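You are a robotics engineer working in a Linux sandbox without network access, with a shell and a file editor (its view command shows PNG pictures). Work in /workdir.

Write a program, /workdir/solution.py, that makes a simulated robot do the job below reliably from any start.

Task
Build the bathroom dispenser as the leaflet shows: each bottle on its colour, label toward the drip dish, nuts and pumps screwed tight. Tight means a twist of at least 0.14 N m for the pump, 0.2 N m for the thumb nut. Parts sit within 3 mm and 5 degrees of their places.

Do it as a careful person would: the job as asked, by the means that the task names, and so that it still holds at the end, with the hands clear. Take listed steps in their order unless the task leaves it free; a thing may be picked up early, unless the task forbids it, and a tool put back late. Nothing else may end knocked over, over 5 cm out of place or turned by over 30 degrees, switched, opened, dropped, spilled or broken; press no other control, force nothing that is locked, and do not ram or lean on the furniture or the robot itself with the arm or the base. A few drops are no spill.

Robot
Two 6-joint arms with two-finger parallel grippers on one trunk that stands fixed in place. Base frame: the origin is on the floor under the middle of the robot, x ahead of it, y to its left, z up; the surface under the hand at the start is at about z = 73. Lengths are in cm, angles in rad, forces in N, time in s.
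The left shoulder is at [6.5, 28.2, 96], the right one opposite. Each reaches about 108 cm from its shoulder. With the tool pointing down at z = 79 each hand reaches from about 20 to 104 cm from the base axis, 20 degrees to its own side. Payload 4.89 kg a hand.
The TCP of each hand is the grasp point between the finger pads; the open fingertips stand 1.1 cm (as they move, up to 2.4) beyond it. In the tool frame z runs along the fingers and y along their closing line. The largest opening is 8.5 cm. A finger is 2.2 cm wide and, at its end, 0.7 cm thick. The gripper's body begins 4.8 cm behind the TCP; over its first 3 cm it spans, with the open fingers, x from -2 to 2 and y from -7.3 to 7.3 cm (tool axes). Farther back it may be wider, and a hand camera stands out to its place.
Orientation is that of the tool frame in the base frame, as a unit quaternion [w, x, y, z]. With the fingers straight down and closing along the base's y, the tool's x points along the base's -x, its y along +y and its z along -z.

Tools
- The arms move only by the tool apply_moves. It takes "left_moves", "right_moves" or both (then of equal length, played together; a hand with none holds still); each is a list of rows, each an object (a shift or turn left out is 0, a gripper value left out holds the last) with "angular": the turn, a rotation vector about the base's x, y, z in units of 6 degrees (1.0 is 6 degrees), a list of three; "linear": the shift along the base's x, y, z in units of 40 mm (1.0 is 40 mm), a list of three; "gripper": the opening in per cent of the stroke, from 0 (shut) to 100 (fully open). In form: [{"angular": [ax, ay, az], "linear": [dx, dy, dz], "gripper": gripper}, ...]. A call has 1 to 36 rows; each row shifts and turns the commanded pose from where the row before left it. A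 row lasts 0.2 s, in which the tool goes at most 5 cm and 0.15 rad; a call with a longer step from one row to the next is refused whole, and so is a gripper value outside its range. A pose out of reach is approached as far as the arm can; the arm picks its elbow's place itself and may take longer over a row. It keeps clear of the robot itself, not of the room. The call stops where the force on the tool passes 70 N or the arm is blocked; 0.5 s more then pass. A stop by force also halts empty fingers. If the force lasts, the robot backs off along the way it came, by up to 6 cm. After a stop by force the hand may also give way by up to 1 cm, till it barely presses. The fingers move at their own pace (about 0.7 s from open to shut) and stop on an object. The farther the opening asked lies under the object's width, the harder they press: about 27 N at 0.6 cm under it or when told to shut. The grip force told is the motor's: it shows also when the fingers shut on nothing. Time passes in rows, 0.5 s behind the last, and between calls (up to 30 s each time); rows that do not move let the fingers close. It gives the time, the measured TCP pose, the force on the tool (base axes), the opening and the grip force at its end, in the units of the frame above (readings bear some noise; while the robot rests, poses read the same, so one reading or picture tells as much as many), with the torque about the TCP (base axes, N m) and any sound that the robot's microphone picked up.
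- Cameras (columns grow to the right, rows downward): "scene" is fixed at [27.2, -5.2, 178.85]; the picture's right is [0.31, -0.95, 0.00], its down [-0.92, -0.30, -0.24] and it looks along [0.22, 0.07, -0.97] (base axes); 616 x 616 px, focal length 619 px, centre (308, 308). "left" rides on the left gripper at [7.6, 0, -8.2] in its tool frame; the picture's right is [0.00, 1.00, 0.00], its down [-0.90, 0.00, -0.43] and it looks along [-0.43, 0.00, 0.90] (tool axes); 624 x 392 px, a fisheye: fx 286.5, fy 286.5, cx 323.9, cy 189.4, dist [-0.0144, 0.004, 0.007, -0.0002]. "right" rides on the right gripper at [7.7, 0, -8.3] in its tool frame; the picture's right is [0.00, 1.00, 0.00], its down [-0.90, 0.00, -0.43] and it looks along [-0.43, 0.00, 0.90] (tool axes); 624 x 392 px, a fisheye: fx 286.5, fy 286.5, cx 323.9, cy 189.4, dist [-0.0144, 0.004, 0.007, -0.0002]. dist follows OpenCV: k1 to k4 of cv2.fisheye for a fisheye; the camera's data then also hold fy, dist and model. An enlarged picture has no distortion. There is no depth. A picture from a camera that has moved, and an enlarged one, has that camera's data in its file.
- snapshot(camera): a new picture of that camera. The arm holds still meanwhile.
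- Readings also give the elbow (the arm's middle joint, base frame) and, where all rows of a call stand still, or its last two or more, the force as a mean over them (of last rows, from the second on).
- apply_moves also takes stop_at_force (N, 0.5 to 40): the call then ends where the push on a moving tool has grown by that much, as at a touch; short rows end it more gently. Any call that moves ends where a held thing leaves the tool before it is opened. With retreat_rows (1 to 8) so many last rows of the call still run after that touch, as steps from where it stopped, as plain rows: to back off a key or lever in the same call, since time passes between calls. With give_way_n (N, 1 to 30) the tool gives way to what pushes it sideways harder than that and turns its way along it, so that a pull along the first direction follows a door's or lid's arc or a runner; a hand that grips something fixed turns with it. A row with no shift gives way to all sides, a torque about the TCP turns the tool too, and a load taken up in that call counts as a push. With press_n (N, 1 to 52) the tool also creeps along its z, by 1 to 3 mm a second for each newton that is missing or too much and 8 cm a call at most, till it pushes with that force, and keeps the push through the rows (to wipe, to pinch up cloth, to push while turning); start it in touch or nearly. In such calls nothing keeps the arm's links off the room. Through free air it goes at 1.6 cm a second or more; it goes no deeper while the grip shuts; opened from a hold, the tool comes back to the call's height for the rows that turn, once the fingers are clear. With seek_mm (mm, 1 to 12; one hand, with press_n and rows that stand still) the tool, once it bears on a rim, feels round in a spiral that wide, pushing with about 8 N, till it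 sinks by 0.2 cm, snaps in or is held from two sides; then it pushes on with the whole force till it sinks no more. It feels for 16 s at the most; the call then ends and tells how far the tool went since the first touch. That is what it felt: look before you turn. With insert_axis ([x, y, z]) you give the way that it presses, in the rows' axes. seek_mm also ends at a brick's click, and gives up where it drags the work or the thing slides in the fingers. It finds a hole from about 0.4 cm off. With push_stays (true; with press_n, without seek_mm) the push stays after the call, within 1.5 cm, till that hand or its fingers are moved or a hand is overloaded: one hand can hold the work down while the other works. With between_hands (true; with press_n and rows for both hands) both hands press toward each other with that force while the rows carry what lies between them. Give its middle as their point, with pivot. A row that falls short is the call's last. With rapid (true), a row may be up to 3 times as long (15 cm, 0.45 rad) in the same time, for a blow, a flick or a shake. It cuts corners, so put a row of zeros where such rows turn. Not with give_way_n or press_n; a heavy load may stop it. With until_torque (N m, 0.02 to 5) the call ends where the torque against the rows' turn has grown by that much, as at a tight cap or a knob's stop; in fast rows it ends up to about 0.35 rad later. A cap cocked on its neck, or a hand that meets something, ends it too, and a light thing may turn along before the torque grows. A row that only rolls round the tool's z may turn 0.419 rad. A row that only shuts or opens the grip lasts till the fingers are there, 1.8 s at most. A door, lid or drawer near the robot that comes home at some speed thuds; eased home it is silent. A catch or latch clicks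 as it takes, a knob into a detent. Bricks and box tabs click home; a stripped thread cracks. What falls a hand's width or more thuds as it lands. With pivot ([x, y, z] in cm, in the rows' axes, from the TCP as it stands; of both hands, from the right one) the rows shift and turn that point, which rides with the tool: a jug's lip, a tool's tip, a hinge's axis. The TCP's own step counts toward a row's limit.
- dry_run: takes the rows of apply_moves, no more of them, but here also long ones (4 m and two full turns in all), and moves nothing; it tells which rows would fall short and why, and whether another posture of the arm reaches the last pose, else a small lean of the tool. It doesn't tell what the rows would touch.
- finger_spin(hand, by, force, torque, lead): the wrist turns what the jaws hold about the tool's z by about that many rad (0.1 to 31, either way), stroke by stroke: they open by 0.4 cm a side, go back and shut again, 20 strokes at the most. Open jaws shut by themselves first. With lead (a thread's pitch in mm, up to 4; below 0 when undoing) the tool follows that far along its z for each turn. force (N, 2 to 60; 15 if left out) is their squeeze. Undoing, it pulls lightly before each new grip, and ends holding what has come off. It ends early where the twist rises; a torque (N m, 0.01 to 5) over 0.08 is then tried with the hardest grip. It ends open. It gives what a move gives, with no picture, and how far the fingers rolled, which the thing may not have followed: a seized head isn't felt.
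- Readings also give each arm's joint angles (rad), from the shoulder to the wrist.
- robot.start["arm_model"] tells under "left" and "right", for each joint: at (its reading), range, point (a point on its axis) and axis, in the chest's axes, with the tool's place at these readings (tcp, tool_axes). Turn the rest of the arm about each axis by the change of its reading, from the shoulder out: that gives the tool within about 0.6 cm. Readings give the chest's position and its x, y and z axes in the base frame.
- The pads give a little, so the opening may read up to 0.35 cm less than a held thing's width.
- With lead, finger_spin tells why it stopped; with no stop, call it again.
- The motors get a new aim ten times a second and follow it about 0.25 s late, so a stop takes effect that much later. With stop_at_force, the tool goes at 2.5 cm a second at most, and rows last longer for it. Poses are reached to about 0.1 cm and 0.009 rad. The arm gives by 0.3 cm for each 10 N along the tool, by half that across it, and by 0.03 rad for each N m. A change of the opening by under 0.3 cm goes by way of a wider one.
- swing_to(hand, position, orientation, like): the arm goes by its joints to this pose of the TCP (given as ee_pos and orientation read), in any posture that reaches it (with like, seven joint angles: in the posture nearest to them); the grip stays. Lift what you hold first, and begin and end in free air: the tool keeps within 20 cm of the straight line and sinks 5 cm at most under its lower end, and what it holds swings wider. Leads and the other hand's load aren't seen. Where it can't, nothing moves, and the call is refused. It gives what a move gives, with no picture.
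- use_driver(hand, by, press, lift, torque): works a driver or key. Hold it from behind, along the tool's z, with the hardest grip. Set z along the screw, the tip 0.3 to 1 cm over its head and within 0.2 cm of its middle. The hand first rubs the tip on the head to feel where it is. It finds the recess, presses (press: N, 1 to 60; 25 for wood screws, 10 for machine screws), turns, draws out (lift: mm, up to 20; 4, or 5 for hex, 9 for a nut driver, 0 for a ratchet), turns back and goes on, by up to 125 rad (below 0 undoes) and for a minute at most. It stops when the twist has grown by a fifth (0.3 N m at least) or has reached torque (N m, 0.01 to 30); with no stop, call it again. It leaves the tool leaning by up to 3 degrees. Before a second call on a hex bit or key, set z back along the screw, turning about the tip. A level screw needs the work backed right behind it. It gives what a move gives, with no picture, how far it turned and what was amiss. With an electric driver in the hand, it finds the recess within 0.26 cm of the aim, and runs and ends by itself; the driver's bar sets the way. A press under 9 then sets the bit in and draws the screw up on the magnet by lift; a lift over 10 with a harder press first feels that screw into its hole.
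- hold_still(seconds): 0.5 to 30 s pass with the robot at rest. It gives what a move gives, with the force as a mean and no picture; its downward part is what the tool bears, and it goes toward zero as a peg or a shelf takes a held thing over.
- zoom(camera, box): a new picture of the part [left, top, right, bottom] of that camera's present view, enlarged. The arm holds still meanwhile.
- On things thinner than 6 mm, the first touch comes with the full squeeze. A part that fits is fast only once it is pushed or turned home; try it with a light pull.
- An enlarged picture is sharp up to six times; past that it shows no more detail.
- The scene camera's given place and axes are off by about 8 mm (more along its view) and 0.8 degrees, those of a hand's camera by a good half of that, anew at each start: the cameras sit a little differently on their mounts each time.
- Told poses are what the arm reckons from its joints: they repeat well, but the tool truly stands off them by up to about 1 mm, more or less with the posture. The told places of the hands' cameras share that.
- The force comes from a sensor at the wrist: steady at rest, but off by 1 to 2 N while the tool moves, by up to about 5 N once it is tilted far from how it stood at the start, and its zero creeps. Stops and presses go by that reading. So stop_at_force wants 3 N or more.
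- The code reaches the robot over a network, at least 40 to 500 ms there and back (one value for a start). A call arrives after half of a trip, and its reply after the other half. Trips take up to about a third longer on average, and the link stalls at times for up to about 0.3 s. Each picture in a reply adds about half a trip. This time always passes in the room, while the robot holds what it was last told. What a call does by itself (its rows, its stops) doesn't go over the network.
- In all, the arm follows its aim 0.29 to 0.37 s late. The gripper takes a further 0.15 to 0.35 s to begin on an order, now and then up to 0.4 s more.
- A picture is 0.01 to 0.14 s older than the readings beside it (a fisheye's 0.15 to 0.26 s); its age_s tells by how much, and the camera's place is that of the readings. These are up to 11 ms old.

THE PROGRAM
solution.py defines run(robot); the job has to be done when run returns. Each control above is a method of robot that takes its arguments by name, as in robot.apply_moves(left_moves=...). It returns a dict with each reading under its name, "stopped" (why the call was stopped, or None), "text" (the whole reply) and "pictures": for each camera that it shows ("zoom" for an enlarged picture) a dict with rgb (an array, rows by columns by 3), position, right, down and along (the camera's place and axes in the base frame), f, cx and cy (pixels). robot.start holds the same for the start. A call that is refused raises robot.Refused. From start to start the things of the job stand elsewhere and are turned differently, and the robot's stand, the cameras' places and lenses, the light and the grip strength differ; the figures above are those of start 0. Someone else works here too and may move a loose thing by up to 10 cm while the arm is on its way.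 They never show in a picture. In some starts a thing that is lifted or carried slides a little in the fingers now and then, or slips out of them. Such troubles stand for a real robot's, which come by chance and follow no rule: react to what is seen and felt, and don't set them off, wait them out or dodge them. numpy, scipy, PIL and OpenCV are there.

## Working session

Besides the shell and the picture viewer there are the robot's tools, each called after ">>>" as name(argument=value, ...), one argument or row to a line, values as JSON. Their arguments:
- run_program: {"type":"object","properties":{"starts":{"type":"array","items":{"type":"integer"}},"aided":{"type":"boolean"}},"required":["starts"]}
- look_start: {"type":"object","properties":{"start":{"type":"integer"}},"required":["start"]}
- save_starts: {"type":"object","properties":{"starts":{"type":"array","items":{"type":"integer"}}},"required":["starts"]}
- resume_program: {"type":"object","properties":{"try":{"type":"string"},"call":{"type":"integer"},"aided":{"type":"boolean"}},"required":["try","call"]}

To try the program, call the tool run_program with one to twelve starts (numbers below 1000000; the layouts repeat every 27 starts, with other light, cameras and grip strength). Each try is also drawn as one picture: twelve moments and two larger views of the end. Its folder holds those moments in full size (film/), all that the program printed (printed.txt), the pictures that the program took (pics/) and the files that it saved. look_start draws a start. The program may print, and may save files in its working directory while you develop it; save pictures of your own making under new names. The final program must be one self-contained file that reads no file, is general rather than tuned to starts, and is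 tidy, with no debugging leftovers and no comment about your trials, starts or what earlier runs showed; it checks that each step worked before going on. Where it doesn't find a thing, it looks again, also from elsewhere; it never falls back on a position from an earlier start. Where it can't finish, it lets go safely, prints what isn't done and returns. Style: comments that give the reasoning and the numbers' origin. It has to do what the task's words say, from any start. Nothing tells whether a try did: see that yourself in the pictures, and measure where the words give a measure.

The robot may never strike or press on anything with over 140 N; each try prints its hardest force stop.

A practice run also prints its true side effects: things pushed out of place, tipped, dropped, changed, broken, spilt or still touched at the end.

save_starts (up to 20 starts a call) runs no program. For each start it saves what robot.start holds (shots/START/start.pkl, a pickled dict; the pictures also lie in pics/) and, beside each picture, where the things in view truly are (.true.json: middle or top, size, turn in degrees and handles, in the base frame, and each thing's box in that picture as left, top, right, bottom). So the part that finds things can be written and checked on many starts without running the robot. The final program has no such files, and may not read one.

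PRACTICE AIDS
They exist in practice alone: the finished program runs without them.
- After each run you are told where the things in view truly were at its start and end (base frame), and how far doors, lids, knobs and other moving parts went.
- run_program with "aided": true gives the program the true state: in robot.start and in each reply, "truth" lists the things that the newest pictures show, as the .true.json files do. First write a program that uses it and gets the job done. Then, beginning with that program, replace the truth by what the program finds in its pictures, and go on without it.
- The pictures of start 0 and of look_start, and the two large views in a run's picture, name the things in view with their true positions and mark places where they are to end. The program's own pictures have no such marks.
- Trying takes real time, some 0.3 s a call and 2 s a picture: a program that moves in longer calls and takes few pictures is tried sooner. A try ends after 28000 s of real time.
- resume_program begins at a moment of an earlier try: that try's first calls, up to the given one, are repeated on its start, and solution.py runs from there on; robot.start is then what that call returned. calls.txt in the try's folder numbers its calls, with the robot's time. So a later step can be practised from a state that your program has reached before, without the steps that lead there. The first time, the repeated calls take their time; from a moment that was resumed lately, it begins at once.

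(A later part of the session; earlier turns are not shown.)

```bash
cd /workdir && cat src/f_scene.py
```

```text
# ----------------------------------------------------------------------------
# What is on the table
# ----------------------------------------------------------------------------
Grasp = collections.namedtuple("Grasp", "T width cost")  # T: the tool in the part's frame


def grasps(width, places, spins, leans, insets, cost=0.0):
    """Grasps that close on a place in the part, which lies `inset` behind the fingertips.

    The fingers point down the part's z, leaned about their closing line and spun about z.
    Earlier places and insets are the better ones.
    """
    return [Grasp(pose(place, turn(EZ, spin) @ turn(EY, lean) @ DOWN) @ pose((0, 0, inset - fingertip(width))),
                  width, cost + 0.25 * i + 0.25 * j + abs(lean) / 60)
            for i, place in enumerate(places) for j, inset in enumerate(insets)
            for spin in spins for lean in leans]


class Kind:
    """A sort of thing: its model, how many there are, and how to know and to hold it.

    `rests` has the poses over the table in which it may be found, the usual one first, each
    with the range of yaws that look different. `colours` bounds the values of colour_at.
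    """

    def __init__(self, name, shape, count, rests, colours, holds=()):
        self.name, self.shape, self.count, self.rests, self.grasps = name, shape, count, rests, holds
        self.colours = np.array(colours, float).T

    def looks_like(self, colour):
        """False only if the colour was seen and is wrong."""
        return not ((colour < self.colours[0]) | (colour > self.colours[1])).any()


def lying(shape, height, spin=0.0, tilt=90.0):
    R = turn(EY, tilt) @ turn(EZ, spin)
    return pose(height * EZ - (R @ shape.middle) * (1, 1, 0), R)


PALE = ((-0.15, 0.15), (-0.3, 0.2), (-0.6, 0.6))
BRASS = ((-0.05, 0.5), (-1.0, -0.1), (-1.0, 0.6))
WOOD = ((0.03, 0.7), (-0.8, 0.1), (-1.3, 0.3))
BLACK = ((-0.2, 0.2), (-0.3, 0.35), (-2.5, -0.4))
ANY_COLOUR = ((-2, 2), (-2, 2), (-1.2, 1))
KINDS = {kind.name: kind for kind in (
    Kind("leaflet", LEAFLET, 1, [(pose(), (-30, 30))], PALE),
    Kind("rack", RACK, 1, [(pose(), (0, 180))], WOOD),
    Kind("bar", BAR, 1, [(upright(0, 0, STAND_HEIGHT), (-90, 90)), (pose(), (-90, 90))], BRASS,
         grasps(4.2, [(0, y, 0.4) for y in (0, 1.5, -1.5, 3, -3)], (-90, 90), (0, -10, 10), (0.7, 0.25))),
    Kind("bottle", BOTTLE, 3, [(pose(), (0, 90)), (lying(BOTTLE, 2.3), (0, 360))], ANY_COLOUR,
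         grasps(4.6, [(0, 0, 9.2), (0, 0, 8.0)], range(0, 360, 90), range(-60, 61, 15), (1.5,))
         + grasps(2.4, [(0, 0, 11.6)], range(0, 360, 15), (0, -15, 15), (0.9,), cost=2.0)),
    Kind("sleeve", SLEEVE, 2, [(upright(0, 0, BOARD_HEIGHT), (0, 0)), (lying(SLEEVE, 0.875), (0, 180))], WOOD,
         grasps(1.75, [(0, 0, 9.0)], range(0, 360, 15), (0, -20, 20, -45, 45, -60, 60), (1.5, 0.4, -0.1))),
    Kind("dish", DISH, 1, [(pose(), (0, 180))], PALE,
         grasps(3.6, [(0, y, 1.4) for y in (0, 1.5, -1.5, 3, -3, 4.5, -4.5, 6, -6)], (-90, 90),
                (0, -12, 12, -25, 25), (0.5, 0.2, -0.1))),
    Kind("pump", PUMP, 3, [(lying(PUMP, 1.7, spin, 97), (0, 360)) for spin in (90, -90, 135, -135, 180)], BLACK,
         grasps(PUMP_WIDTH, [(0, 0, 0.95), (0, 0, 1.2)], range(0, 360, 6), (0, *range(-155, 156, 10)), (0.85, 0.6))
         + grasps(0.52, np.outer((-2.5, -4, -5.5), EZ), range(0, 360, 12), range(60, 121, 15), (0.6, 0.3), cost=1.5)),
    Kind("nut", NUT, 2, [(pose(), (0, 0)), (lying(NUT, 1.32), (0, 360))], BRASS,
         grasps(NUT_WIDTH, [(0, 0, 0.75)], range(0, 360, 15), (0, -10, 10, -20, 20, -32, 32, -45, 45),
                (0.5, 0.25, 0.0, -0.25))))}

SEEN = 0.42  # true fits have 0.5 to 0.9 of their outline borne out, false ones under 0.35
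PRINTED = 0.014  # a label's print gives evidence of 0.02 to 0.05, a blank side about 0.004
BLANKET = 18.0  # what has not been looked at is taken to be this tall


class Part:
    def __init__(self, kind, T, views):
        self.kind, self.shape, self.T, self.views = kind, kind.shape, T, views
        self.in_hand = self.width = None  # its pose in the tool frame, and the grip's width
        self.placed = False
        self.pocket = None  # for a bottle: the pocket of its colour
        self.known = False  # whether a bottle's label or a pump's attitude has been made sure of

    @property
    def solids(self):
        return self.shape.at(self.T)

    @property
    def middle(self):
        return carry(self.T, self.shape.middle)


class Scene:
    """The robot's picture of the table, and the ways to bring it up to date."""

    # The area that is searched, round the base: as far as the table and the arms allow.
    LOW, HIGH = np.array([-26, -54, 0]), np.array([34, 50, 0])

    def __init__(self, robot):
        self.robot, self.readings = robot, robot.start
        self.table = 73.0  # as the robot's description says; calibration refines it
        self.base = self.pocket_colours = self.bare = None
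        self.parts, self.fixtures, self.hints, self.views = [], [], [], []
        self.unseen = [box((25, 150), (-200, 200), (0, self.table + BLANKET))]
        self.arms = left, right = Arm(self, "left"), Arm(self, "right")
        left.other, right.other = right, left

    def things(self, *without):
        solids = [] if self.base is None else BASE.at(self.base)
        return solids + self.fixtures + [solid for part in self.parts for solid in part.solids
                                         if part not in without and part.in_hand is None]

    def ground(self):
        return [box((20, 150), (-200, 200), (0, self.table)), *self.unseen]

    def loose(self, kind=None):
        return [part for part in self.parts
                if part.kind.grasps and not part.placed and kind in (None, part.kind)]

    # -- getting started --
    def find_base(self):
        for arm in self.arms:
            arm.straight(raised(arm.tool, max(self.table + 38 - arm.tool[2, 3], 0.1)), 4.0, opening=FULL_OPENING)
        for x, y in ((62, 10), (72, 0), (52, 25), (75, 25)):
            for arm in self.arms:
                target = np.array([x, arm.side * y, self.table])
                arm.other.park()
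                try:
                    arm.travel(arm.viewpoint(target, 50, -15 * arm.side, 72))
                except Trouble:
                    continue
                view = arm.shoot()
                guesses = Overhead([view], target - 30, target + 30).candidates(
                    BASE, upright(0, 0, self.table), (-45, 45), [], 3)
                # The camera may sit over 1 cm off along its view, hence the search in height.
                T, share = max((fit(BASE, T, [view], (0, 0, 2, 1, 1, 1), (0, 0, 1.5, 0.4, 0.4, 1.5))
                                for T in guesses), key=lambda found: found[1], default=(None, 0))
                if share > 0.52:  # a fit that is one pocket off gets up to 0.5
                    self.base = shifted(T, (self.table - T[2, 3]) * EZ)
                    return
        raise Trouble("the base is nowhere to be seen")

    def tour(self, arm, stops):
        """A wide picture from each stop: (place relative to the base, distance, azimuth, elevation)."""
        views = []
        for place, distance, azimuth, elevation in stops:
            # Out of reach from straight above, a place is seen at a slant.
            for slant in (0, 10, 20, 30):
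                T = arm.viewpoint(self.base[:3, 3] + place, distance + 0.2 * slant, azimuth, elevation - slant)
                if arm.route(arm.tool, T, FULL_OPENING):
                    arm.travel(T, FULL_OPENING)
                    views.append(arm.shoot())
                    break
        return views

    def sweep(self, arm, turned=0):
        """Views that cover the arm's half of the table, each spot from several sides."""
        return self.tour(arm, [((x, arm.side * y, 0), 42, -arm.side * turned, 84)
                               for x, y in ((-5, 15), (17, 15), (17, 37), (-5, 37))])

    def survey(self):
        self.find_base()
        close, wide = [], []
        # Yaw parts the camera's sideways error from the base's place, and slant its error along the view.
        for arm in sorted(self.arms, key=lambda arm: abs(arm.tool[1, 3])):
            arm.other.park()
            close += self.tour(arm, [((0, 0, 4), distance, -arm.side * azimuth, elevation)
                                     for distance, azimuth, elevation in
                                     ((36, 90, 65), (42, 40, 50), (38, 0, 85), (36, -60, 70), (40, -100, 80))])
            wide += self.sweep(arm)
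            tones = np.vstack([view.tone[::8, ::8].reshape(-1, 3) for view in close + wide if view.arm is arm])
            arm.grey = np.median(tones[tones[:, 1] > np.median(tones[:, 1])], axis=0)  # the paler half is table
        self.base = calibrate(self.base, close, self.arms)
        self.table = self.base[2, 3]
        self.pocket_colours = [colour_at(carry(self.base, grid(ROW_X + span(1.5, 0.5), y + span(1.5, 0.5), [PLATE])),
                                         close, BASE.at(self.base)) for y in POCKET_Y]
        low, high = self.base[:3, 3] + self.LOW, self.base[:3, 3] + self.HIGH
        overhead = self.update(close + wide, low, high)
        self.unseen = [box((25, 150), y, (0, self.table + BLANKET)) for y in ((-200, low[1] - 4), (high[1] + 6, 200))]
        # The holders stay when the parts are taken off them.
        sleeves = [part.T[:3, 3] for part in self.loose(KINDS["sleeve"]) if tilt_of(part.T) < 10]
        if len(sleeves) == 2:
            board = upright(*np.mean(sleeves, axis=0), heading(sleeves[1] - sleeves[0]))
            self.fixtures += [solid.at(board) for solid in BOARD]
        for part in self.loose(KINDS["bar"]):
            if part.T[2, 3] > self.table + STAND_HEIGHT / 2:
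                self.fixtures += [solid.at(part.T) for solid in STAND]
        places, bare = overhead.bare_places(self.table, self.things())
        self.bare = places[bare]
        # The next workplace begins in the area's left margin; its things are up to 12 cm tall.
        self.unseen += [box((x - 1.5, x + 1.5), (y - 1.5, y + 1.5), (0, z + 13))
                        for x, y, z in places[~bare] if y > high[1] - 5]

    # -- keeping up to date --
    def refit(self, part, views, reach=0.5):
        """Check a resting part against new views; True if it is still there, None if they can't tell."""
        others = self.things(part)
        views = best_views(part.shape, part.T, views, others)
        shown = sum(len(outline(part.shape, part.T, view, others)[0]) for view in views)
        if shown < 0.2 * len(part.shape.edges):
            return None
        tip = 1.5 if part.kind.name == "pump" else 0
        T, share = fit(part.shape, part.T, views, (tip, tip, 3, 0.3, 0.3, 0.05),
                       (0, 0, 0, reach, reach, 0), others)
        if share < SEEN or not part.kind.looks_like(colour_of(part.shape, T, views, others)):
            return False
        # It rests as high as before; the rest is the camera's error.
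        part.T = raised(T, part.T[2, 3] - T[2, 3])
        return True

    def check(self, views):
        """Forget the loose parts that are no longer where they were; tell whether there were any."""
        gone = [part for part in self.loose() if part.in_hand is None and self.refit(part, views) is False]
        for part in gone:
            self.forget(part)
        return bool(gone)

    def forget(self, part):
        self.parts.remove(part)
        self.hints.insert(0, (part.kind, part.middle))

    def missing(self, kind):
        return kind.count - sum(part.kind is kind for part in self.parts)

    def admit(self, kind, T, share, views):
        """Take a fitted candidate as a part if it has the colour and is in nothing else's place."""
        others = self.things()
        if share < SEEN or (self.missing(kind) <= 0):
            return
        colour = colour_of(kind.shape, T, views, others)
        if np.isnan(colour).any() or not kind.looks_like(colour) or overlaps(kind.shape, T, others):
            return
        part = Part(kind, T, self.views)
        if kind.name == "bottle":
            part.pocket = int(np.argmin([np.linalg.norm((colour - c)[:2]) for c in self.pocket_colours]))
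            if any(other.pocket == part.pocket for other in self.parts):
                return
        self.parts.append(part)

    def update(self, views, low, high):
        """Look for all that is missing in an area, the large things first: they hide the small."""
        self.views = views
        overhead = Overhead(views, low, high)
        for usual in (True, False):
            for kind in KINDS.values():
                if self.missing(kind) and kind.name != "pump":
                    self.seek(kind, kind.rests[:1] if usual else kind.rests[1:], overhead)
                elif self.missing(kind) and usual:
                    self.seek_pumps(overhead)
        return overhead

    def seek(self, kind, rests, overhead):
        others, found = self.things(), []
        for rest, yaws in rests:
            for T in overhead.candidates(kind.shape, raised(rest, self.table), yaws, others, kind.count + 3):
                views = best_views(kind.shape, T, overhead.views, others)
                found.append((*fit(kind.shape, T, views, (0, 0, 3, 0.3, 0.3, 0.05), (0, 0, 1.5, 0.25, 0.25, 0),
                                   others), views))
        for T, share, views in sorted(found, key=lambda f: -f[1]):
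            self.admit(kind, T, share, views)

    def seek_pumps(self, overhead):
        kind = KINDS["pump"]
        guesses = PumpSearch(overhead, self.table).guesses(self.things())[:10]
        # A pump that stands on the rack shows no tube, but its round head.
        on_rack = overhead.candidates(PUMP_BODY, upright(0, 0, self.table + RACK_HEIGHT), (0, 0), self.things(), 15)
        on_rack = [T for T in on_rack if clearance(T[None, None, :3, 3], self.things())[0] < 1.5][:5]
        for T, rating in sorted(guesses + [(T, 0.2) for T in on_rack], key=lambda guess: -guess[1]):
            others = self.things()
            if not self.missing(kind) or rating < 0.03 or clearance(carry(T, [[0.9 * EZ]]), others)[0] < 0.6:
                continue
            views = best_views(PUMP, T, overhead.views, others)
            T, share = fit_pump(T, views, others)
            # A true pump rests on something and has a black collar.
            rests = clearance(carry(T, PUMP.skin(0.6))[None], others + self.ground()[:1])[0] < 0.8
            if rests and kind.looks_like(colour_of(PUMP, T, views, others)):
                if share > 0.5 and len(views) > 1:
                    self.admit(kind, T, share, views)
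                elif share > 0.3:
                    self.hints.append((kind, T[:3, 3]))

    def look_round(self, points, radius, count=3, distance=30.0, without=(), along=None):
        """Views of some points, by the arm that is nearer: from directions well apart, or along one."""
        target, views = points.mean(0), []
        things = self.things(*without)
        arms = sorted(self.arms, key=lambda arm: (arm.load is not None, -arm.side * (target[1] - self.base[1, 3])))
        for arm in arms:
            arm.other.park()
            while len(views) < count:
                facing = heading(-arm.tool[:3, 0])
                options = [arm.viewpoint(target, distance + extra, azimuth, elevation, face)
                           for azimuth in range(0, 360, 45) for elevation in (78, 60, 45)
                           for face in (facing, 0, -60 * arm.side) for extra in (0, 8)]
                scored = []
                for T in itertools.compress(options, arm.posture(options)[0]):
                    eye = (T @ arm.camera)[:3, 3]
                    hidden = np.any([solid.hides(eye, points, 0.1) for solid in things], axis=0).mean()
                    apart = min([angle_between(eye - target, view.eye - target) for view in views] + [40])
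                    if along is not None:
                        apart = 90 - 2 * angle_between(target - eye, along)
                    scored.append((3 * hidden - apart / 40 + np.dot(gap(arm.tool, T), (0.006, 0.004)), T))
                scored.sort(key=lambda option: option[0])
                T = next((T for _, T in scored[:40] if arm.route(arm.tool, T, FULL_OPENING)), None)
                if T is None:
                    break
                arm.travel(T, FULL_OPENING if arm.load is None else None)
                views.append(arm.shoot(target, radius))
            if len(views) >= count:
                break
        return views

    def watch(self, arm, part, T):
        """Views of a part in or under a hand, by that hand and from the other's parking place.

        Told poses are off by 1 mm and more, so each view is set right on what has been built.
        """
        arm.other.park()
        built = joined((BASE, self.base), *[(p.shape, p.T) for p in self.parts if p.placed and p is not part])
        others = [solid for p in self.loose() if p is not part for solid in p.solids] + self.fixtures + part.shape.at(T)
        middle, views = carry(T, part.shape.middle), []
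        for camera in (arm, arm.other):
            view = camera.shoot(middle, max(part.shape.radius + 2, 9))
            if len(outline(built, np.eye(4), view, others)[0]) > 150:
                shift, share = fit(built, np.eye(4), [view], (0, 0, 0, 0.1, 0.1, 0.1), (0, 0, 0, 0.15, 0.15, 0.15), others)
                view.told = shifted(view.told, -shift[:3, 3] * (share > SEEN))
            views.append(view)
        return views

    def search_near(self, place):
        # Someone may have moved a thing by 10 cm, and a dropped one rolls.
        views = self.look_round(np.array([[*place[:2], max(place[2], self.table + 3)]]), 22, 4, 36)
        self.check(views)
        self.update(views, place - 20, place + 20)

    def search_everywhere(self, turned):
        views = []
        for arm in self.arms:
            arm.other.park()
            views += self.sweep(arm, turned) + self.tour(arm, [((2, 0, 0), 40, 0, 75)])
        self.check(views)
        self.update(views, self.base[:3, 3] + self.LOW, self.base[:3, 3] + self.HIGH)

    def find(self, kind, pocket=None):
        """The loose parts of a kind. Whatever has gone missing is sought first, as it may be in
        the way: where it was last or was half seen, then everywhere, from new sides."""
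        def wanted():
            return [part for part in self.loose(kind) if part.pocket == pocket]

        for turned in (40, -40, None):
            for _ in range(4):
                self.hints = [hint for hint in self.hints if self.missing(hint[0])]
                if self.hints:
                    self.search_near(self.hints.pop(0)[1])
            self.hints = []
            if wanted():
                return wanted()
            if turned is not None:
                self.search_everywhere(turned)
        raise Failure(f"no {kind.name} is to be found")

    def inspect(self, part):
        """Make sure of what the grasp depends on: a pump's attitude, a bottle's label."""
        if part.kind.name == "pump" and not part.known:
            others = self.things(part)
            views = self.look_round(carry(part.T, np.outer((0.9, 3.8, -3), EZ)), 10, without=[part])
            T, share = fit_pump(part.T, views, others)
            if share < SEEN:
                self.forget(part)
                raise Trouble("the pump is not where it was")
            part.T = T
        if part.kind.name == "bottle" and not part.known:
            self.read_label(part)
        part.known = True

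    def read_label(self, part):
        """Turn the bottle's frame so that its label is on -x. Sides that cannot be seen are guessed at."""
        others = self.things(part)
        evidence = label_evidence(part.T, part.views, others)
        for side in range(4):
            if (evidence > PRINTED).sum() == 1 or (evidence < PRINTED).sum() == 3:
                break
            if not evidence[side] < PRINTED:
                face = part.T @ upright(0, 0, 0, 90 * side)
                views = self.look_round(carry(face, grid([-2.5], (-1.5, 1.5), (3, 8))), 8, 1, along=face[:3, 0])
                if self.refit(part, views) is False:
                    self.forget(part)
                    raise Trouble("the bottle is not where it was")
                part.views = part.views + views
                evidence = label_evidence(part.T, part.views, others)
        part.T = part.T @ upright(0, 0, 0, 90 * np.nan_to_num(evidence, nan=PRINTED).argmax())
```

```bash
cd /workdir && cat src/d_arm.py src/g_plan.py
```

```text
# ----------------------------------------------------------------------------
# The arms
# ----------------------------------------------------------------------------
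class Trouble(Exception):
    """A step went wrong; the caller looks again and tries anew."""


class Failure(Exception):
    """A step cannot be done."""


class Arm:
    """One arm with its gripper and camera. Poses are in the frame that both arms share."""

    ROLL_LIMIT = 164.0  # the last joint stops at 170 degrees

    def __init__(self, scene, name):
        self.scene, self.name, self.side = scene, name, 1 if name == "left" else -1
        start = scene.readings
        model = start["arm_model"][name]
        point, axis = np.array(model["point"]), np.array(model["axis"])
        self.root = point[0] + start["chest position"]
        self.upper = np.linalg.norm(np.cross(point[3] - point[1], axis[1]))
        self.fore = np.linalg.norm(np.cross(point[4] - point[3], axis[1]))
        self.inward = abs((point[5] - point[0]) @ axis[1])
        self.wrist = abs((point[6] - point[5]) @ axis[5])
        self.hand = np.linalg.norm(np.cross(model["tcp"] - point[5], axis[5]))
        self.limits = np.array(model["range"])
        # Calibration finds what the told positions lack, how the camera sits on its mount,
        # and the tone in which it shows the table.
        self.offset, self.mount, self.grey = np.zeros(3), np.eye(4), np.zeros(3)
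        self.lens = start["pictures"][name]
        self.camera = inverse(self.tool) @ View(self.lens, self).told
        self.load = None  # the part in the fingers
        self.barred = []  # places of the wrist that the robot turned out not to reach
        self.other = None

    def read(self, key):
        return np.array(self.scene.readings[f"{self.name}_{key}"], float)

    @property
    def tool(self):
        w, *xyz = self.read("orientation")
        return pose(self.read("ee_pos") + self.offset, Rotation.from_quat([*xyz, w]).as_matrix())

    @property
    def opening(self):
        return float(np.clip(self.read("opening"), 0, FULL_OPENING))

    # -- kinematics --
    def plane(self, wrist, z):
        """The arm's forward direction, the normal of its plane, and the second wrist axis."""
        r = wrist - self.root
        lean = np.arcsin(np.minimum(self.inward / np.hypot(r[:, 0], r[:, 1]), 1))
        psi = np.arctan2(r[:, 1], r[:, 0]) + self.side * lean
        forward = np.c_[np.cos(psi), np.sin(psi), 0 * psi]
        normal = np.cross(EZ, forward)
        return forward, normal, unit(np.cross(z, normal))

    def posture(self, poses):
        """For each pose: whether the arm reaches it in its elbow-up posture, the roll of
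        the last joint, and the chain of points from the elbow to the flange."""
        poses = np.reshape(poses, (-1, 4, 4))
        x, z = poses[:, :3, 0], poses[:, :3, 2]
        wrist = poses[:, :3, 3] - self.hand * z
        forward, normal, axis = self.plane(wrist, z)
        end = wrist - self.wrist * axis + self.side * self.inward * normal
        r, h = ((end - self.root) * forward).sum(1), end[:, 2] - self.root[2]
        a, b = self.upper, self.fore
        bend = np.arccos(np.clip((r * r + h * h - a * a - b * b) / (2 * a * b), -1, 1))
        lift = np.arctan2(r, h) - np.arctan2(b * np.sin(bend), a + b * np.cos(bend))
        pitch = lift + bend - np.arctan2(-axis[:, 2], (axis * forward).sum(1))
        roll = np.degrees(np.arctan2((np.cross(x, axis) * z).sum(1), -(x * axis).sum(1)))
        elbow = self.root + a * (np.sin(lift)[:, None] * forward + np.cos(lift)[:, None] * EZ)
        # Keep away from the stretched elbow, the wrist's singular, sideways pose, and the trunk.
        ok = (bend > 0.3) & (np.abs((z * normal).sum(1)) < 0.9) & (np.hypot(elbow[:, 0], elbow[:, 1]) > 22)
        ok &= np.abs(roll) < self.ROLL_LIMIT
        for angle, (low, high) in zip((lift, bend, pitch), self.limits[[1, 3, 4]]):
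            ok &= (angle > low + 0.1) & (angle < high - 0.1)
        for place in self.barred:
            ok &= np.linalg.norm(wrist - place, axis=1) > 4
        return ok, roll, np.stack([elbow, end, wrist - self.wrist * axis, wrist, wrist + 8 * z], 1)

    def reaches(self, poses):
        return self.posture(poses)[0].all()

    def roll_at(self, T):
        return self.posture(T)[1][0]

    def solids(self, tool=None):
        """The arm as it stands, or with the tool at a pose; its joint housings are 12 cm wide."""
        tool = self.tool if tool is None else tool
        chain = self.posture(tool)[2][0]
        links = [rod(p - 5 * unit(q - p), q + 5 * unit(q - p), 6.0) for p, q in zip(chain, chain[1:4])]
        return (links + [rod(chain[3], chain[4], 5.0)]
                + [solid.at(tool) for solid in gripper_solids(self.opening)])

    def room(self, poses, opening, solids, load=None):
        """The clearance of arm, hand and load points at each pose."""
        poses = np.reshape(poses, (-1, 4, 4))
        chain = self.posture(poses)[2]
        skin, room = gripper_skin(round(opening, 1))
        if load is not None:
            skin, room = np.vstack([skin, load]), np.r_[room, np.zeros(len(load))]
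        share = np.linspace(0, 1, 6)[:, None, None, None]
        links = np.concatenate(share * chain[:, 1:] + (1 - share) * chain[:, :-1], axis=1)
        return np.minimum(clearance(carry_all(poses, skin), solids, room), clearance(links, solids, 6.5))

    def stretch(self, A, B, step=4.5):
        """Poses from A to B. The roll goes the way that the last joint can, and a sine
        profile eases both ends, since the arm follows late and would cut corners."""
        rolls = self.posture([A, B])[1]
        swing = angle_between(A[:3, 2], B[:3, 2])
        pivot = unit(np.cross(A[:3, 2], B[:3, 2])) * np.radians(swing)
        n = int(max(gap(A, B)[0] / step, swing / 8, abs(rolls[1] - rolls[0]) / 8)) + 1
        while True:
            s = np.arange(n + 1) / n
            s = s - 0.5 * np.sin(2 * np.pi * s) / (2 * np.pi) * min(1, 6 / n)
            p = A[:3, 3] + np.outer(s, B[:3, 3] - A[:3, 3])
            z = Rotation.from_rotvec(np.outer(s, pivot)).apply(A[:3, 2].copy())
            roll = np.radians(rolls[0] + s * (rolls[1] - rolls[0]))
            x = Rotation.from_rotvec(roll[:, None] * z).apply(-self.plane(p - self.hand * z, z)[2])
            poses = [pose(pi, frame(zi, xi)) for pi, zi, xi in zip(p, z, x)]
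            # A row may go 5 cm and 8.6 degrees.
            if n > 150 or all(np.less(gap(a, b), (4.9, 8.4)).all() for a, b in zip(poses, poses[1:])):
                return poses[1:]
            n += 1

    # -- moves --
    def call(self, control, **arguments):
        try:
            reply = getattr(self.scene.robot, control)(**arguments)
        except self.scene.robot.Refused as refusal:
            raise Trouble(f"{control} was refused: {refusal}")
        if f"{self.name}_ee_pos" in reply:
            self.scene.readings = reply
        return reply

    def play(self, poses, opening=None, rest=0, **options):
        """Go through the poses, one row each, and rest; return why the arm stopped, if it did."""
        rows = [{"linear": ((b[:3, 3] - a[:3, 3]) / 4).tolist(),
                 "angular": (np.degrees(rotvec(b[:3, :3] @ a[:3, :3].T)) / 6).tolist()}
                for a, b in zip([self.tool, *poses], poses)] + [{} for _ in range(rest)]
        if opening is not None:
            rows[0]["gripper"] = float(np.clip(100 * opening / FULL_OPENING, 0, 100))
        for first in range(0, len(rows), 36):
            stopped = self.call("apply_moves", **{f"{self.name}_moves": rows[first:first + 36]},
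                                **options)["stopped"]
            if stopped:
                return stopped
        return None

    def grip(self, opening):
        self.play([], opening, rest=1)

    def straight(self, goal, step, **options):
        start = self.tool
        distance, angle = gap(start, goal)
        n = int(max(distance / step, angle / 8)) + 1
        return self.play([between(start, goal, (k + 1) / n) for k in range(n)], **options)

    def roll(self, degrees, lead=0.0, step=22.0, **options):
        """Turn about the fingers' axis, clockwise as the hand sees it, and follow a thread's lead."""
        start, n = self.tool, int(abs(degrees) / step) + 1
        return self.play([start @ upright(0, 0, lead * angle / 360, angle)
                          for angle in np.linspace(0, degrees, n + 1)[1:]], **options)

    def route(self, start, goal, opening, narrow=False):
        """A clear way to the goal: direct, or else up, across and down."""
        solids = self.scene.ground() + self.scene.things() + self.other.solids()
        load = None if self.load is None else carry(self.load.in_hand, self.load.shape.skin(0.8))
        ends = self.room([start, goal], opening, solids, load)
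        if ends[1] < (-0.3 if narrow else 0) or not self.reaches(goal):
            return None
        top = max(start[2, 3], goal[2, 3])
        ways = [[]] + [[shifted(T, (top + lift - T[2, 3]) * EZ - back * unit(T[:3, 3] - self.root) * (1, 1, 0))
                        for T in (start, goal)]
                       for lift, back in grid((0, 5, 10, 16, 24), (0, 8, 18))]
        options = []
        for vias in ways:
            stops = [start, *vias, goal]
            legs = [self.stretch(a, b) for a, b in zip(stops, stops[1:]) if max(gap(a, b)) > 0.01]
            poses = [T for leg in legs for T in leg + leg[-1:]][:-1] or [goal]
            fine = np.array([between(a, b, s) for a, b in zip([start, *poses], poses) for s in (0.5, 1)])
            # The arm may stand a little outside its usual range, but not leave it on the way.
            if not self.reaches(fine[min(self.posture(fine)[0].argmax(), 8):]):
                continue
            # A way should have 2 cm of room, except near an end that has less itself.
            near = [end - 0.1 + 0.25 * np.linalg.norm(fine[:, :3, 3] - T[:3, 3], axis=1)
                    for end, T in zip(ends, (start, goal))]
            room = self.room(fine, opening, solids, load)
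            tight = room[room < np.minimum(2.0, np.minimum(*near))]
            if not len(tight):
                return poses
            options.append((tight.min() - 0.002 * len(poses), poses))
        room, poses = max(options, key=lambda option: option[0], default=(-np.inf, None))
        if not narrow or room < min(0.4, ends.min() - 0.3):
            return None
        # A narrow way is taken at a third of the speed, at which the arm keeps to it.
        return [between(a, b, s) for a, b in zip([start, *poses], poses) for s in (1 / 3, 2 / 3, 1)]

    def travel(self, goal, opening=None):
        widest = self.opening if opening is None else max(opening, self.opening)
        poses = self.route(self.tool, goal, widest) or self.route(self.tool, goal, opening or widest, narrow=True)
        if poses is None:
            raise Trouble(f"the {self.name} arm has no clear way")
        stopped = self.play(poses, opening, rest=2)
        if stopped:
            raise Trouble(f"the {self.name} arm was {stopped.split(';')[0]}")
        if not np.less(gap(self.tool, goal), (1.0, 3.0)).all():
            self.barred.append(backed(goal, self.hand)[:3, 3])
            raise Trouble(f"the {self.name} arm fell short")

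    def parking_place(self):
        """Beside the base and out of the other arm's way, with a side view of the space above it."""
        if self.scene.base is None:
            return pose(self.root + (32, 8 * self.side, 16), DOWN)
        return self.viewpoint(self.scene.base[:3, 3] + (ROW_X, 0, 15), 50, -70 * self.side, 30)

    def park(self):
        if max(gap(self.tool, self.parking_place())) > 3:
            self.travel(self.parking_place(), FULL_OPENING if self.load is None else None)

    # -- the camera --
    def viewpoint(self, target, distance, azimuth, elevation, facing=None):
        """The tool pose from which the camera looks at the target in this direction,
        with the hand turned to face that way or another."""
        right = turn(EZ, azimuth if facing is None else facing) @ EY
        R = frame(turn(EZ, azimuth) @ turn(EY, elevation) @ EX, right)
        return pose(target - distance * R[:, 2], R) @ inverse(self.camera)

    def shoot(self, target=None, radius=0.0):
        """An enlarged picture of the ball round the target, or of the view's whole middle."""
        lens = self.lens
        size = np.array(lens["rgb"].shape[1::-1])
        middle, half = np.array([lens["cx"], lens["cy"]]), 160.0
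        if target is not None:
            x = carry(inverse(self.tool @ self.camera @ self.mount), target)
            # In the fisheye the distance from the centre is the angle; 52 px is sixfold.
            middle = middle + lens["f"] * np.radians(angle_between(x, EZ)) * unit(x[:2])
            half = np.clip(lens["f"] * np.arctan2(radius, np.linalg.norm(x)), 52, 180)
        middle = np.clip(middle, half, size - half)
        box_ = np.rint(np.r_[middle - half, middle + half]).astype(int).tolist()
        picture = self.call("zoom", camera=self.name, box=box_)["pictures"]["zoom"]
        view = View(picture, self)
        view.hand = [solid.at(self.tool) for solid in gripper_solids(self.opening)[:-2]] + self.other.solids()
        return view


# ----------------------------------------------------------------------------
# Choosing a grasp that works both where a part is and where it is to go
# ----------------------------------------------------------------------------
Plan = collections.namedtuple("Plan", "cost arm grasp opening goal")
Goal = collections.namedtuple("Goal", "T cost slant", defaults=(0.0, 76.0))  # slant: the most for the hand

HOVER = 7.0  # the hand comes in and leaves along its fingers, over this distance
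RELEASE = 0.9  # the fingers open by this much to let go
LEAST = 0.08  # clearance below which a pose is rejected; calibrated poses are good to about this


def lift_off(shape, T, solids):
    """How far a part must rise from T to have 1.5 cm of room, or None."""
    rises = np.arange(2.0, 20.0, 1.0)
    room = clearance(carry(T, shape.skin(0.8))[None] + rises[:, None, None] * EZ, solids)
    tight = np.flatnonzero(room < 1.5)
    first = tight[-1] + 1 if len(tight) else 0
    return rises[first] if first < len(rises) else None


class Planner:
    """Searches the grasps of one part, the cheapest first. `ignore` are parts that count as gone."""

    def __init__(self, scene, part, T=None, ignore=()):
        self.scene, self.part = scene, part
        self.T = part.T if T is None else T
        self.ground, self.things = scene.ground(), scene.things(part, *ignore)
        self.picks, self.places = {}, {}

    def effort(self, arm, poses, most=76.0):
        """A slanted or rolled hand is slower and has less reach left; infinite if out of reach."""
        ok, roll, _ = arm.posture(poses)
        ok &= arm.posture(poses + 5 * (pose(EZ) - np.eye(4)))[0]
        slant = np.degrees(np.arccos(np.clip(-poses[:, 2, 2], -1, 1)))
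        across = np.maximum(-arm.side * (poses[:, 1, 3] - self.scene.base[1, 3]), 0)
        cost = (slant / 60) ** 2 + (roll / 160) ** 2 * 0.6 + across / 25 + 4 * np.abs(poses[:, 2, 1])
        return np.where(ok & (slant < most), cost, np.inf)

    def passage(self, arm, T, grasp, opening, rise):
        """The least room beside other things, for a hand that passes to or from the part at T
        with open fingers and lifts or lowers it with shut ones; None if there is none."""
        tool = T @ grasp.T
        own = self.part.shape.at(T)
        parked = arm.other.solids(arm.other.parking_place())
        shut = [raised(tool, z) for z in (0, 1.5, rise / 2, rise)]
        free = [backed(tool, d) for d in (0, 1.0, 2.2, 4.0, HOVER)]
        if not arm.reaches(shut + free):
            return None
        # A part that is already held may use up what the models have to spare.
        room, least = 9, LEAST if self.part.in_hand is None else -0.25
        for poses, width, mine in ((shut, grasp.width, []), (free, opening, own)):
            room = min(room, arm.room(poses, width, self.things + parked).min())
            if room < least or arm.room(poses, width, self.ground + mine).min() < least:
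                return None
        return room

    def pick(self, arm, index):
        """The opening and the penalty for taking the part with a grasp, or None."""
        if (arm, index) not in self.picks:
            grasp, found = self.part.kind.grasps[index], None
            for play, penalty in ((1.8, 0.0), (0.9, 0.6)):
                room = self.passage(arm, self.T, grasp, grasp.width + play, self.rise)
                if room is not None:
                    option = (penalty + 3 * max(0.7 - room, 0), grasp.width + play)
                    found = min(found or option, option)
                    if room > 0.7:
                        break
            self.picks[arm, index] = found
        return self.picks[arm, index]

    def place(self, arm, grasp, T):
        key = (arm, grasp.width, *np.round(T @ grasp.T, 2).ravel(), *np.round(T[:3, 0] * (self.part.shape is PUMP), 1))
        if key not in self.places:
            rise = self.rise_at(*np.round(T[:3].ravel(), 2))
            room = rise and self.passage(arm, T, grasp, grasp.width + RELEASE, rise)
            self.places[key] = room and 2 * max(0.4 - room, 0)
        return self.places[key]

    @functools.cache
    def rise_at(self, *numbers):
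        return lift_off(self.part.shape, np.vstack([np.reshape(numbers, (3, 4)), [0, 0, 0, 1]]), self.things + self.ground)

    @property
    def rise(self):
        return self.rise_at(*np.round(self.T[:3].ravel(), 2))

    def best(self, goals, accept=None, patience=400):
        """The cheapest plan that takes the part to one of the goals, or None."""
        if self.rise is None:
            return None
        all_grasps = self.part.kind.grasps
        G, own = np.array([g.T for g in all_grasps]), np.array([g.cost for g in all_grasps])
        options = []
        for arm in self.scene.arms:
            start = own + self.effort(arm, self.T @ G)
            usable = np.flatnonzero(start < 5 + own.min())
            for k, goal in enumerate(goals):
                cost = start[usable] + goal.cost + self.effort(arm, goal.T @ G[usable], goal.slant)
                options += [(c, arm.side, i, k) for c, i in zip(cost, usable) if c < 99]
        best = None
        for cost, side, i, k in sorted(options):
            if (best and cost >= best.cost) or len(self.picks) + len(self.places) > patience * (1 if best else 4):
                break
            arm = self.scene.arms[side < 0]
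            pick = self.pick(arm, i)
            if pick is None or (best and cost + pick[0] >= best.cost):
                continue
            place = self.place(arm, all_grasps[i], goals[k].T)
            if place is not None and (not best or cost + pick[0] + place < best.cost):
                if accept is None or accept(k):
                    best = Plan(cost + pick[0] + place, arm, all_grasps[i], pick[1], goals[k].T)
        return best

    def carry_on(self, arm, grasp, goals):
        """The best goal for a part that is already in the hand, or None."""
        poses = np.array([goal.T @ grasp.T for goal in goals])
        costs = self.effort(arm, poses, goals[0].slant + 5) + [goal.cost for goal in goals]
        for k in np.argsort(costs)[:60]:
            if costs[k] < 99 and self.place(arm, grasp, goals[k].T) is not None:
                return goals[k].T
        return None


def resting_places(scene, part, avoid=None, count=10):
    """Goals on bare table with room all round, in front and near the part if possible."""
    things = scene.things(part)
    rests = [rest for rest, _ in part.kind.rests]
    if part.kind.name in ("bottle", "nut"):
        rests = rests[:1]
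    elif part.kind.name in ("bar", "sleeve"):
        rests = rests[1:]
    bare = scipy.spatial.cKDTree(scene.bare[:, :2])
    around = grid((-2.5, 2.5), (-2.5, 2.5))
    options = []
    for yaw in range(0, 360, 30):
        R = upright(0, 0, 0, yaw)
        outline_ = carry(R @ rests[0], part.shape.skin(2.5))[None] + scene.bare[:, None]
        room = clearance(outline_, things, far=7.0)
        on_table = (bare.query(outline_[:, ::3, None, :2] + around)[0] < 1.5).all((1, 2))
        cost = ((7.0 - room) / 3 + np.linalg.norm(scene.bare - part.middle, axis=1) / 40
                + np.maximum(scene.bare[:, 0] - 62, 0) / 15)
        if avoid is not None:
            cost += np.maximum(18 - np.linalg.norm(scene.bare - avoid, axis=1), 0)
        chosen = []
        for i in np.argsort(cost):
            if on_table[i] and room[i] > 2.0 and all(np.linalg.norm(scene.bare[i] - p) > 7 for p in chosen):
                chosen.append(scene.bare[i])
                options += [Goal(shifted(R @ rest, scene.bare[i]), cost[i] + 0.3 * (k > 1) * k)
                            for k, rest in enumerate(rests)]
                if len(chosen) == 4:
                    break
    return options


def blockers(scene, part):
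    """The loose parts near a part, the nearest first, and those that lie over it."""
    points = carry(part.T, part.shape.skin(0.8))
    near = [(clearance(points[None], other.solids, far=12.0)[0], other) for other in scene.loose() if other is not part]
    near = [other for distance, other in sorted(near, key=lambda pair: pair[0]) if distance < 12.0]
    above = points[None] + np.arange(0.5, 12, 0.5)[:, None, None] * EZ
    return near, [other for other in near if clearance(above, other.solids).min() < -0.1]
```

```bash
cd /workdir && cat src/h_steps.py
```

```text
# ----------------------------------------------------------------------------
# Handling one part
# ----------------------------------------------------------------------------
ROUND = range(0, 360, 15)  # the yaws that are tried for a round part
TOUCH = 7.0  # N; the wrist sensor is off by up to 5 N in a slanted hand
FIRM = 20.0  # N; enough to bend the arm by the 3 mm that a lead-in can make up for
CREEP, CRAWL = 0.45, 0.18  # cm per row: just under the guarded speed limit, and where a touch is due


def holds(arm, width):
    # The pads give by up to 0.35 cm.
    return -0.45 < arm.opening - width < 0.3 and arm.read("grip_force") > 5


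def drop_from_mind(scene, arm):
    """The load has left the hand: it is sought below where that happened."""
    part, arm.load = arm.load, None
    part.T, part.in_hand = arm.tool @ part.in_hand, None
    scene.forget(part)


def check_hold(scene, arm):
    if not holds(arm, arm.load.width):
        name = arm.load.kind.name
        drop_from_mind(scene, arm)
        raise Trouble(f"the {name} has left the fingers")


def pick(scene, part, plan):
    arm, grasp = plan.arm, plan.grasp
    arm.other.park()
    planned = part.T
    arm.travel(backed(part.T @ grasp.T, HOVER), plan.opening)
    # Things may have been moved while the arm was on its way.
    view = arm.shoot(part.middle, part.shape.radius + 3)
    if scene.check([view]) or gap(part.T, planned)[0] > 0.4:
        raise Trouble("things have moved")
    tool = part.T @ grasp.T
    stopped = arm.straight(backed(tool, 3.5), 1.5) or arm.straight(tool, CREEP, stop_at_force=TOUCH)
    if not stopped or gap(arm.tool, tool)[0] < 0.25:
        arm.grip(0)
    if not holds(arm, grasp.width):
        arm.grip(plan.opening)
        arm.straight(backed(arm.tool, HOVER), 1.5)
        scene.forget(part)
        raise Trouble(f"the fingers missed the {part.kind.name}")
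    # The fingers centre the part between them.
    part.in_hand, part.width, arm.load = inverse(arm.tool) @ part.T, grasp.width, part
    part.in_hand[1, 3] = inverse(grasp.T)[1, 3]
    rise = lift_off(part.shape, part.T, scene.things(part) + scene.ground()) or 12.0
    stopped = arm.straight(raised(arm.tool, 1.5), CREEP, stop_at_force=25)
    stopped = stopped or arm.straight(raised(arm.tool, rise - 1.5), 1.5)
    check_hold(scene, arm)
    if stopped:
        release(scene, arm)
        scene.forget(part)
        raise Trouble(f"the {part.kind.name} is caught on something")


def fit_near(shape, T, views, spread, searches, others, axes=np.eye(3)):
    """Fit from the expected pose, and from farther off only where that is clearly better:
    parallel edges, as on a thin wall, are easily taken for each other."""
    best = fit(shape, T, views, spread, None, others, axes)
    for search in searches:
        if best[1] < 0.7:
            far = fit(shape, T, views, spread, search, others, axes)
            best = far if far[1] > best[1] + 0.06 else best
    return best


def measure_hold(scene, arm):
    """Find how the part sits in the fingers."""
    part, tool = arm.load, arm.tool
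    views, others = scene.watch(arm, part, tool @ part.in_hand), scene.things()
    # Between flat pads a part mostly slides, or swings about the closing line.
    shape, spread = joined((part.shape, part.in_hand)), (1.0, 3, 1.0, 0.3, 0.1, 0.3)
    moved, share = fit_near(shape, tool, views, spread, [(0, 4, 0, 0.4, 0.1, 0.5), (0, 20, 0, 1.2, 0, 1.5)],
                            others, tool[:3, :3])
    # A long part may be held far from the place meant, and its sides look the same all along.
    ends = np.percentile(shape.skin(1.0)[:, 0], (0, 100))
    if share < 0.65:
        for slide in np.arange(-ends[1], -ends[0], 1.5):
            far = fit(shape, tool @ pose(slide * EX), views, spread, (0, 4, 0, 0.8, 0, 0.4), others, tool[:3, :3])
            if far[1] > share + 0.04:
                moved, share = far
    if share < 0.35:
        raise Trouble(f"the {part.kind.name} does not show in the fingers")
    part.in_hand = inverse(tool) @ moved @ part.in_hand


def lower(arm, seat, touches):
    """Lower the tool onto `seat`, slowly at the heights over it where a touch may come.
    Return how far above the seat it ended."""
    height, poses = arm.tool[2, 3] - seat[2, 3], []
    while height > -0.3:
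        height -= CRAWL if any(-0.35 < height - z < 0.6 for z in (0, *touches)) else CREEP
        poses.append(raised(seat, height))
    arm.play(poses, stop_at_force=TOUCH)
    return arm.tool[2, 3] - seat[2, 3]


def release(scene, arm, play=RELEASE):
    part = arm.load
    part.T, part.in_hand, arm.load = arm.tool @ part.in_hand, None, None
    arm.grip(part.width + play)
    arm.straight(backed(arm.tool, HOVER), 1.5, rest=2)


def bring(scene, arm, goals, goal=None):
    """Carry the load to above one of the goals and line it up; return the goal and the tool's pose there."""
    part = arm.load
    arm.other.park()
    for measured in (False, True):
        planner = Planner(scene, part)
        grasp = Grasp(inverse(part.in_hand), part.width, 0)
        if goal is None or planner.place(arm, grasp, goal) is None:
            goal = planner.carry_on(arm, grasp, goals)
        if goal is None:
            raise Trouble(f"the {part.kind.name} sits too badly in the fingers")
        above = raised(goal @ grasp.T, lift_off(part.shape, goal, planner.things + planner.ground))
        arm.travel(above)
        check_hold(scene, arm)
        if not measured:
            measure_hold(scene, arm)
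    return goal, goal @ grasp.T


def set_down(scene, arm, goals=None, goal=None):
    """Put the load on the table and see how it has come to rest."""
    part = arm.load
    _, seat = bring(scene, arm, goals or resting_places(scene, part), goal)
    lower(arm, seat, ())
    release(scene, arm)
    if part.kind.name == "pump":  # it rolls till its spout touches
        part.known = False
        scene.inspect(part)
    elif not scene.refit(part, [arm.shoot(part.middle, part.shape.radius + 3)]):
        scene.forget(part)


def move_aside(scene, part, avoid=None, accept=None):
    """Take a part to a free place on the table; False if no grasp does that."""
    scene.inspect(part)
    goals = resting_places(scene, part, avoid)
    plan = Planner(scene, part).best(goals, accept and functools.cache(lambda k: accept(goals[k].T)), patience=1500)
    if plan:
        pick(scene, part, plan)
        set_down(scene, plan.arm, goals, plan.goal)
    return bool(plan)


def fetch(scene, kind, pocket, goals):
    """Get a part into a hand with a grasp that suits one of the goals; return the plan.
    On the way it may have to be laid down and taken anew, or another part moved aside."""
    for _ in range(4):
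        parts = scene.find(kind, pocket)
        near, over = zip(*[blockers(scene, part) for part in parts])
        plans = []
        for part, covers in zip(parts, over):
            if kind.name == "bottle":
                scene.inspect(part)
            plans.append(None if covers else Planner(scene, part).best(goals))
        if any(plans):
            plan, part = min(((plan, part) for plan, part in zip(plans, parts) if plan), key=lambda pair: pair[0].cost)
            if not part.known and kind.name == "pump":
                scene.inspect(part)
                plan = Planner(scene, part).best(goals)
            if plan:
                pick(scene, part, plan)
                return plan
            continue
        for part, others, covers in zip(parts, near, over):
            if any(move_aside(scene, other, part.middle) for other in covers):
                break
            if move_aside(scene, part, accept=lambda T: Planner(scene, part, T).best(goals, patience=30)):
                break
            if any(move_aside(scene, other, part.middle) for other in others):
                break
        else:
            raise Failure(f"there is no way to take hold of the {kind.name}")
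    raise Trouble(f"the {kind.name} is still not in a hand")


def insert(scene, arm, goals, goal, touches, caught):
    """Lower the load into its place. If it stops short, measure anew and feel round a little."""
    part = arm.load
    for miss in ((0, 0), (0, 0), (0.12, 0), (-0.12, 0), (0, 0.12), (0, -0.12)):
        goal, seat = bring(scene, arm, goals, goal)
        above = arm.tool
        left = lower(arm, shifted(seat, (*miss, 0)), touches)
        # Heights are known to about 0.15 cm, and the lowest thing to stop on is 0.35 cm high.
        if 0.3 <= left < min(touches) - 0.15:  # it is in, and only rubs
            arm.straight(raised(arm.tool, -left - 0.2), CRAWL, stop_at_force=FIRM)
            left = arm.tool[2, 3] - seat[2, 3]
        check_hold(scene, arm)
        if left < 0.3 and (caught is None or caught(arm)):
            return
        print(f"The {part.kind.name} did not go home ({left:.1f} cm short); lifting it to try again.")
        arm.straight(raised(arm.tool, above[2, 3] - arm.tool[2, 3]), 1.0)
    raise Trouble(f"the {part.kind.name} does not go in")


def shows_at(scene, arm, part, T):
    """Look whether a part is at or near a pose on the base, and note where it is."""
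    part.views = scene.watch(arm, part, T)
    part.T, share = fit_near(part.shape, T, part.views, (0.3, 0.3, 2, 0.2, 0.2, 0.1),
                             [(0, 0, 3, 0.25, 0.25, 0), (4, 4, 0, 0.2, 0.2, 1.0)], scene.things(part))
    return share > 0.35


def sits(scene, arm, part, seats):
    """Look whether a part that was just let go sits at one of the seats."""
    seat = min((seat.T for seat in seats), key=lambda T: gap(T, part.T)[1])
    is_round = len(seats) == len(ROUND)
    if is_round:
        seat = upright(*seat[:3, 3], yaw_of(part.T))
    if not shows_at(scene, arm, part, seat):
        return False
    if part.kind.name == "bottle":
        scene.read_label(part)
    off = (part.T - seat)[:3, 3]
    distance, angle = np.hypot(*off[:2]), tilt_of(part.T) if is_round else gap(part.T, seat)[1]
    print(f"The {part.kind.name} sits {10 * distance:.1f} mm and {angle:.1f} degrees off its place.")
    # The task allows 3 mm and 5 degrees; the measure itself is good to about 0.5 mm.
    if distance > 0.26 or abs(off[2]) > 0.3 or angle > 4.0:
        return False
    part.T = upright(*part.T[:2, 3], seat[2, 3], yaw_of(part.T))
    return True


def persist(step, *arguments, tries=4):
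    """Do a step, and again if it runs into trouble."""
    for left in reversed(range(tries)):
        try:
            return step(*arguments)
        except Trouble as trouble:
            if not left:
                raise Failure(trouble)
            print(f"! Trying again, since {trouble}.")


def lay_down(scene, arm):
    if arm.load is not None:
        check_hold(scene, arm)
        set_down(scene, arm)


def install(scene, name, seats, touches, pocket=None, caught=None, fasten=None):
    """Fetch a part and put it on one of its seats, till the pictures confirm it.

    `touches` are the heights over the seat at which it enters something. `caught` starts a
    thread while the part is still held, and `fasten` screws it tight.
    """
    def attempt():
        for arm in scene.arms:
            lay_down(scene, arm)
        plan = fetch(scene, KINDS[name], pocket, seats)
        arm, part = plan.arm, plan.arm.load
        insert(scene, arm, seats, plan.goal, touches, caught)
        release(scene, arm)
        if not sits(scene, arm, part, seats) and not caught:
            raise Trouble(f"the {name} does not sit right")
        part.placed = True
        if fasten:
            try:
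                persist(fasten, scene, arm, part, tries=3)
            except Failure:
                if shows_at(scene, arm, part, part.T):
                    raise
                scene.forget(part)
                raise Trouble(f"the {name} has come off")

    persist(attempt, tries=10)


def seats_at(scene, x, y, z, yaws=(0,), **limits):
    return [Goal(scene.base @ upright(x, y, z, yaw), **limits) for yaw in yaws]
```

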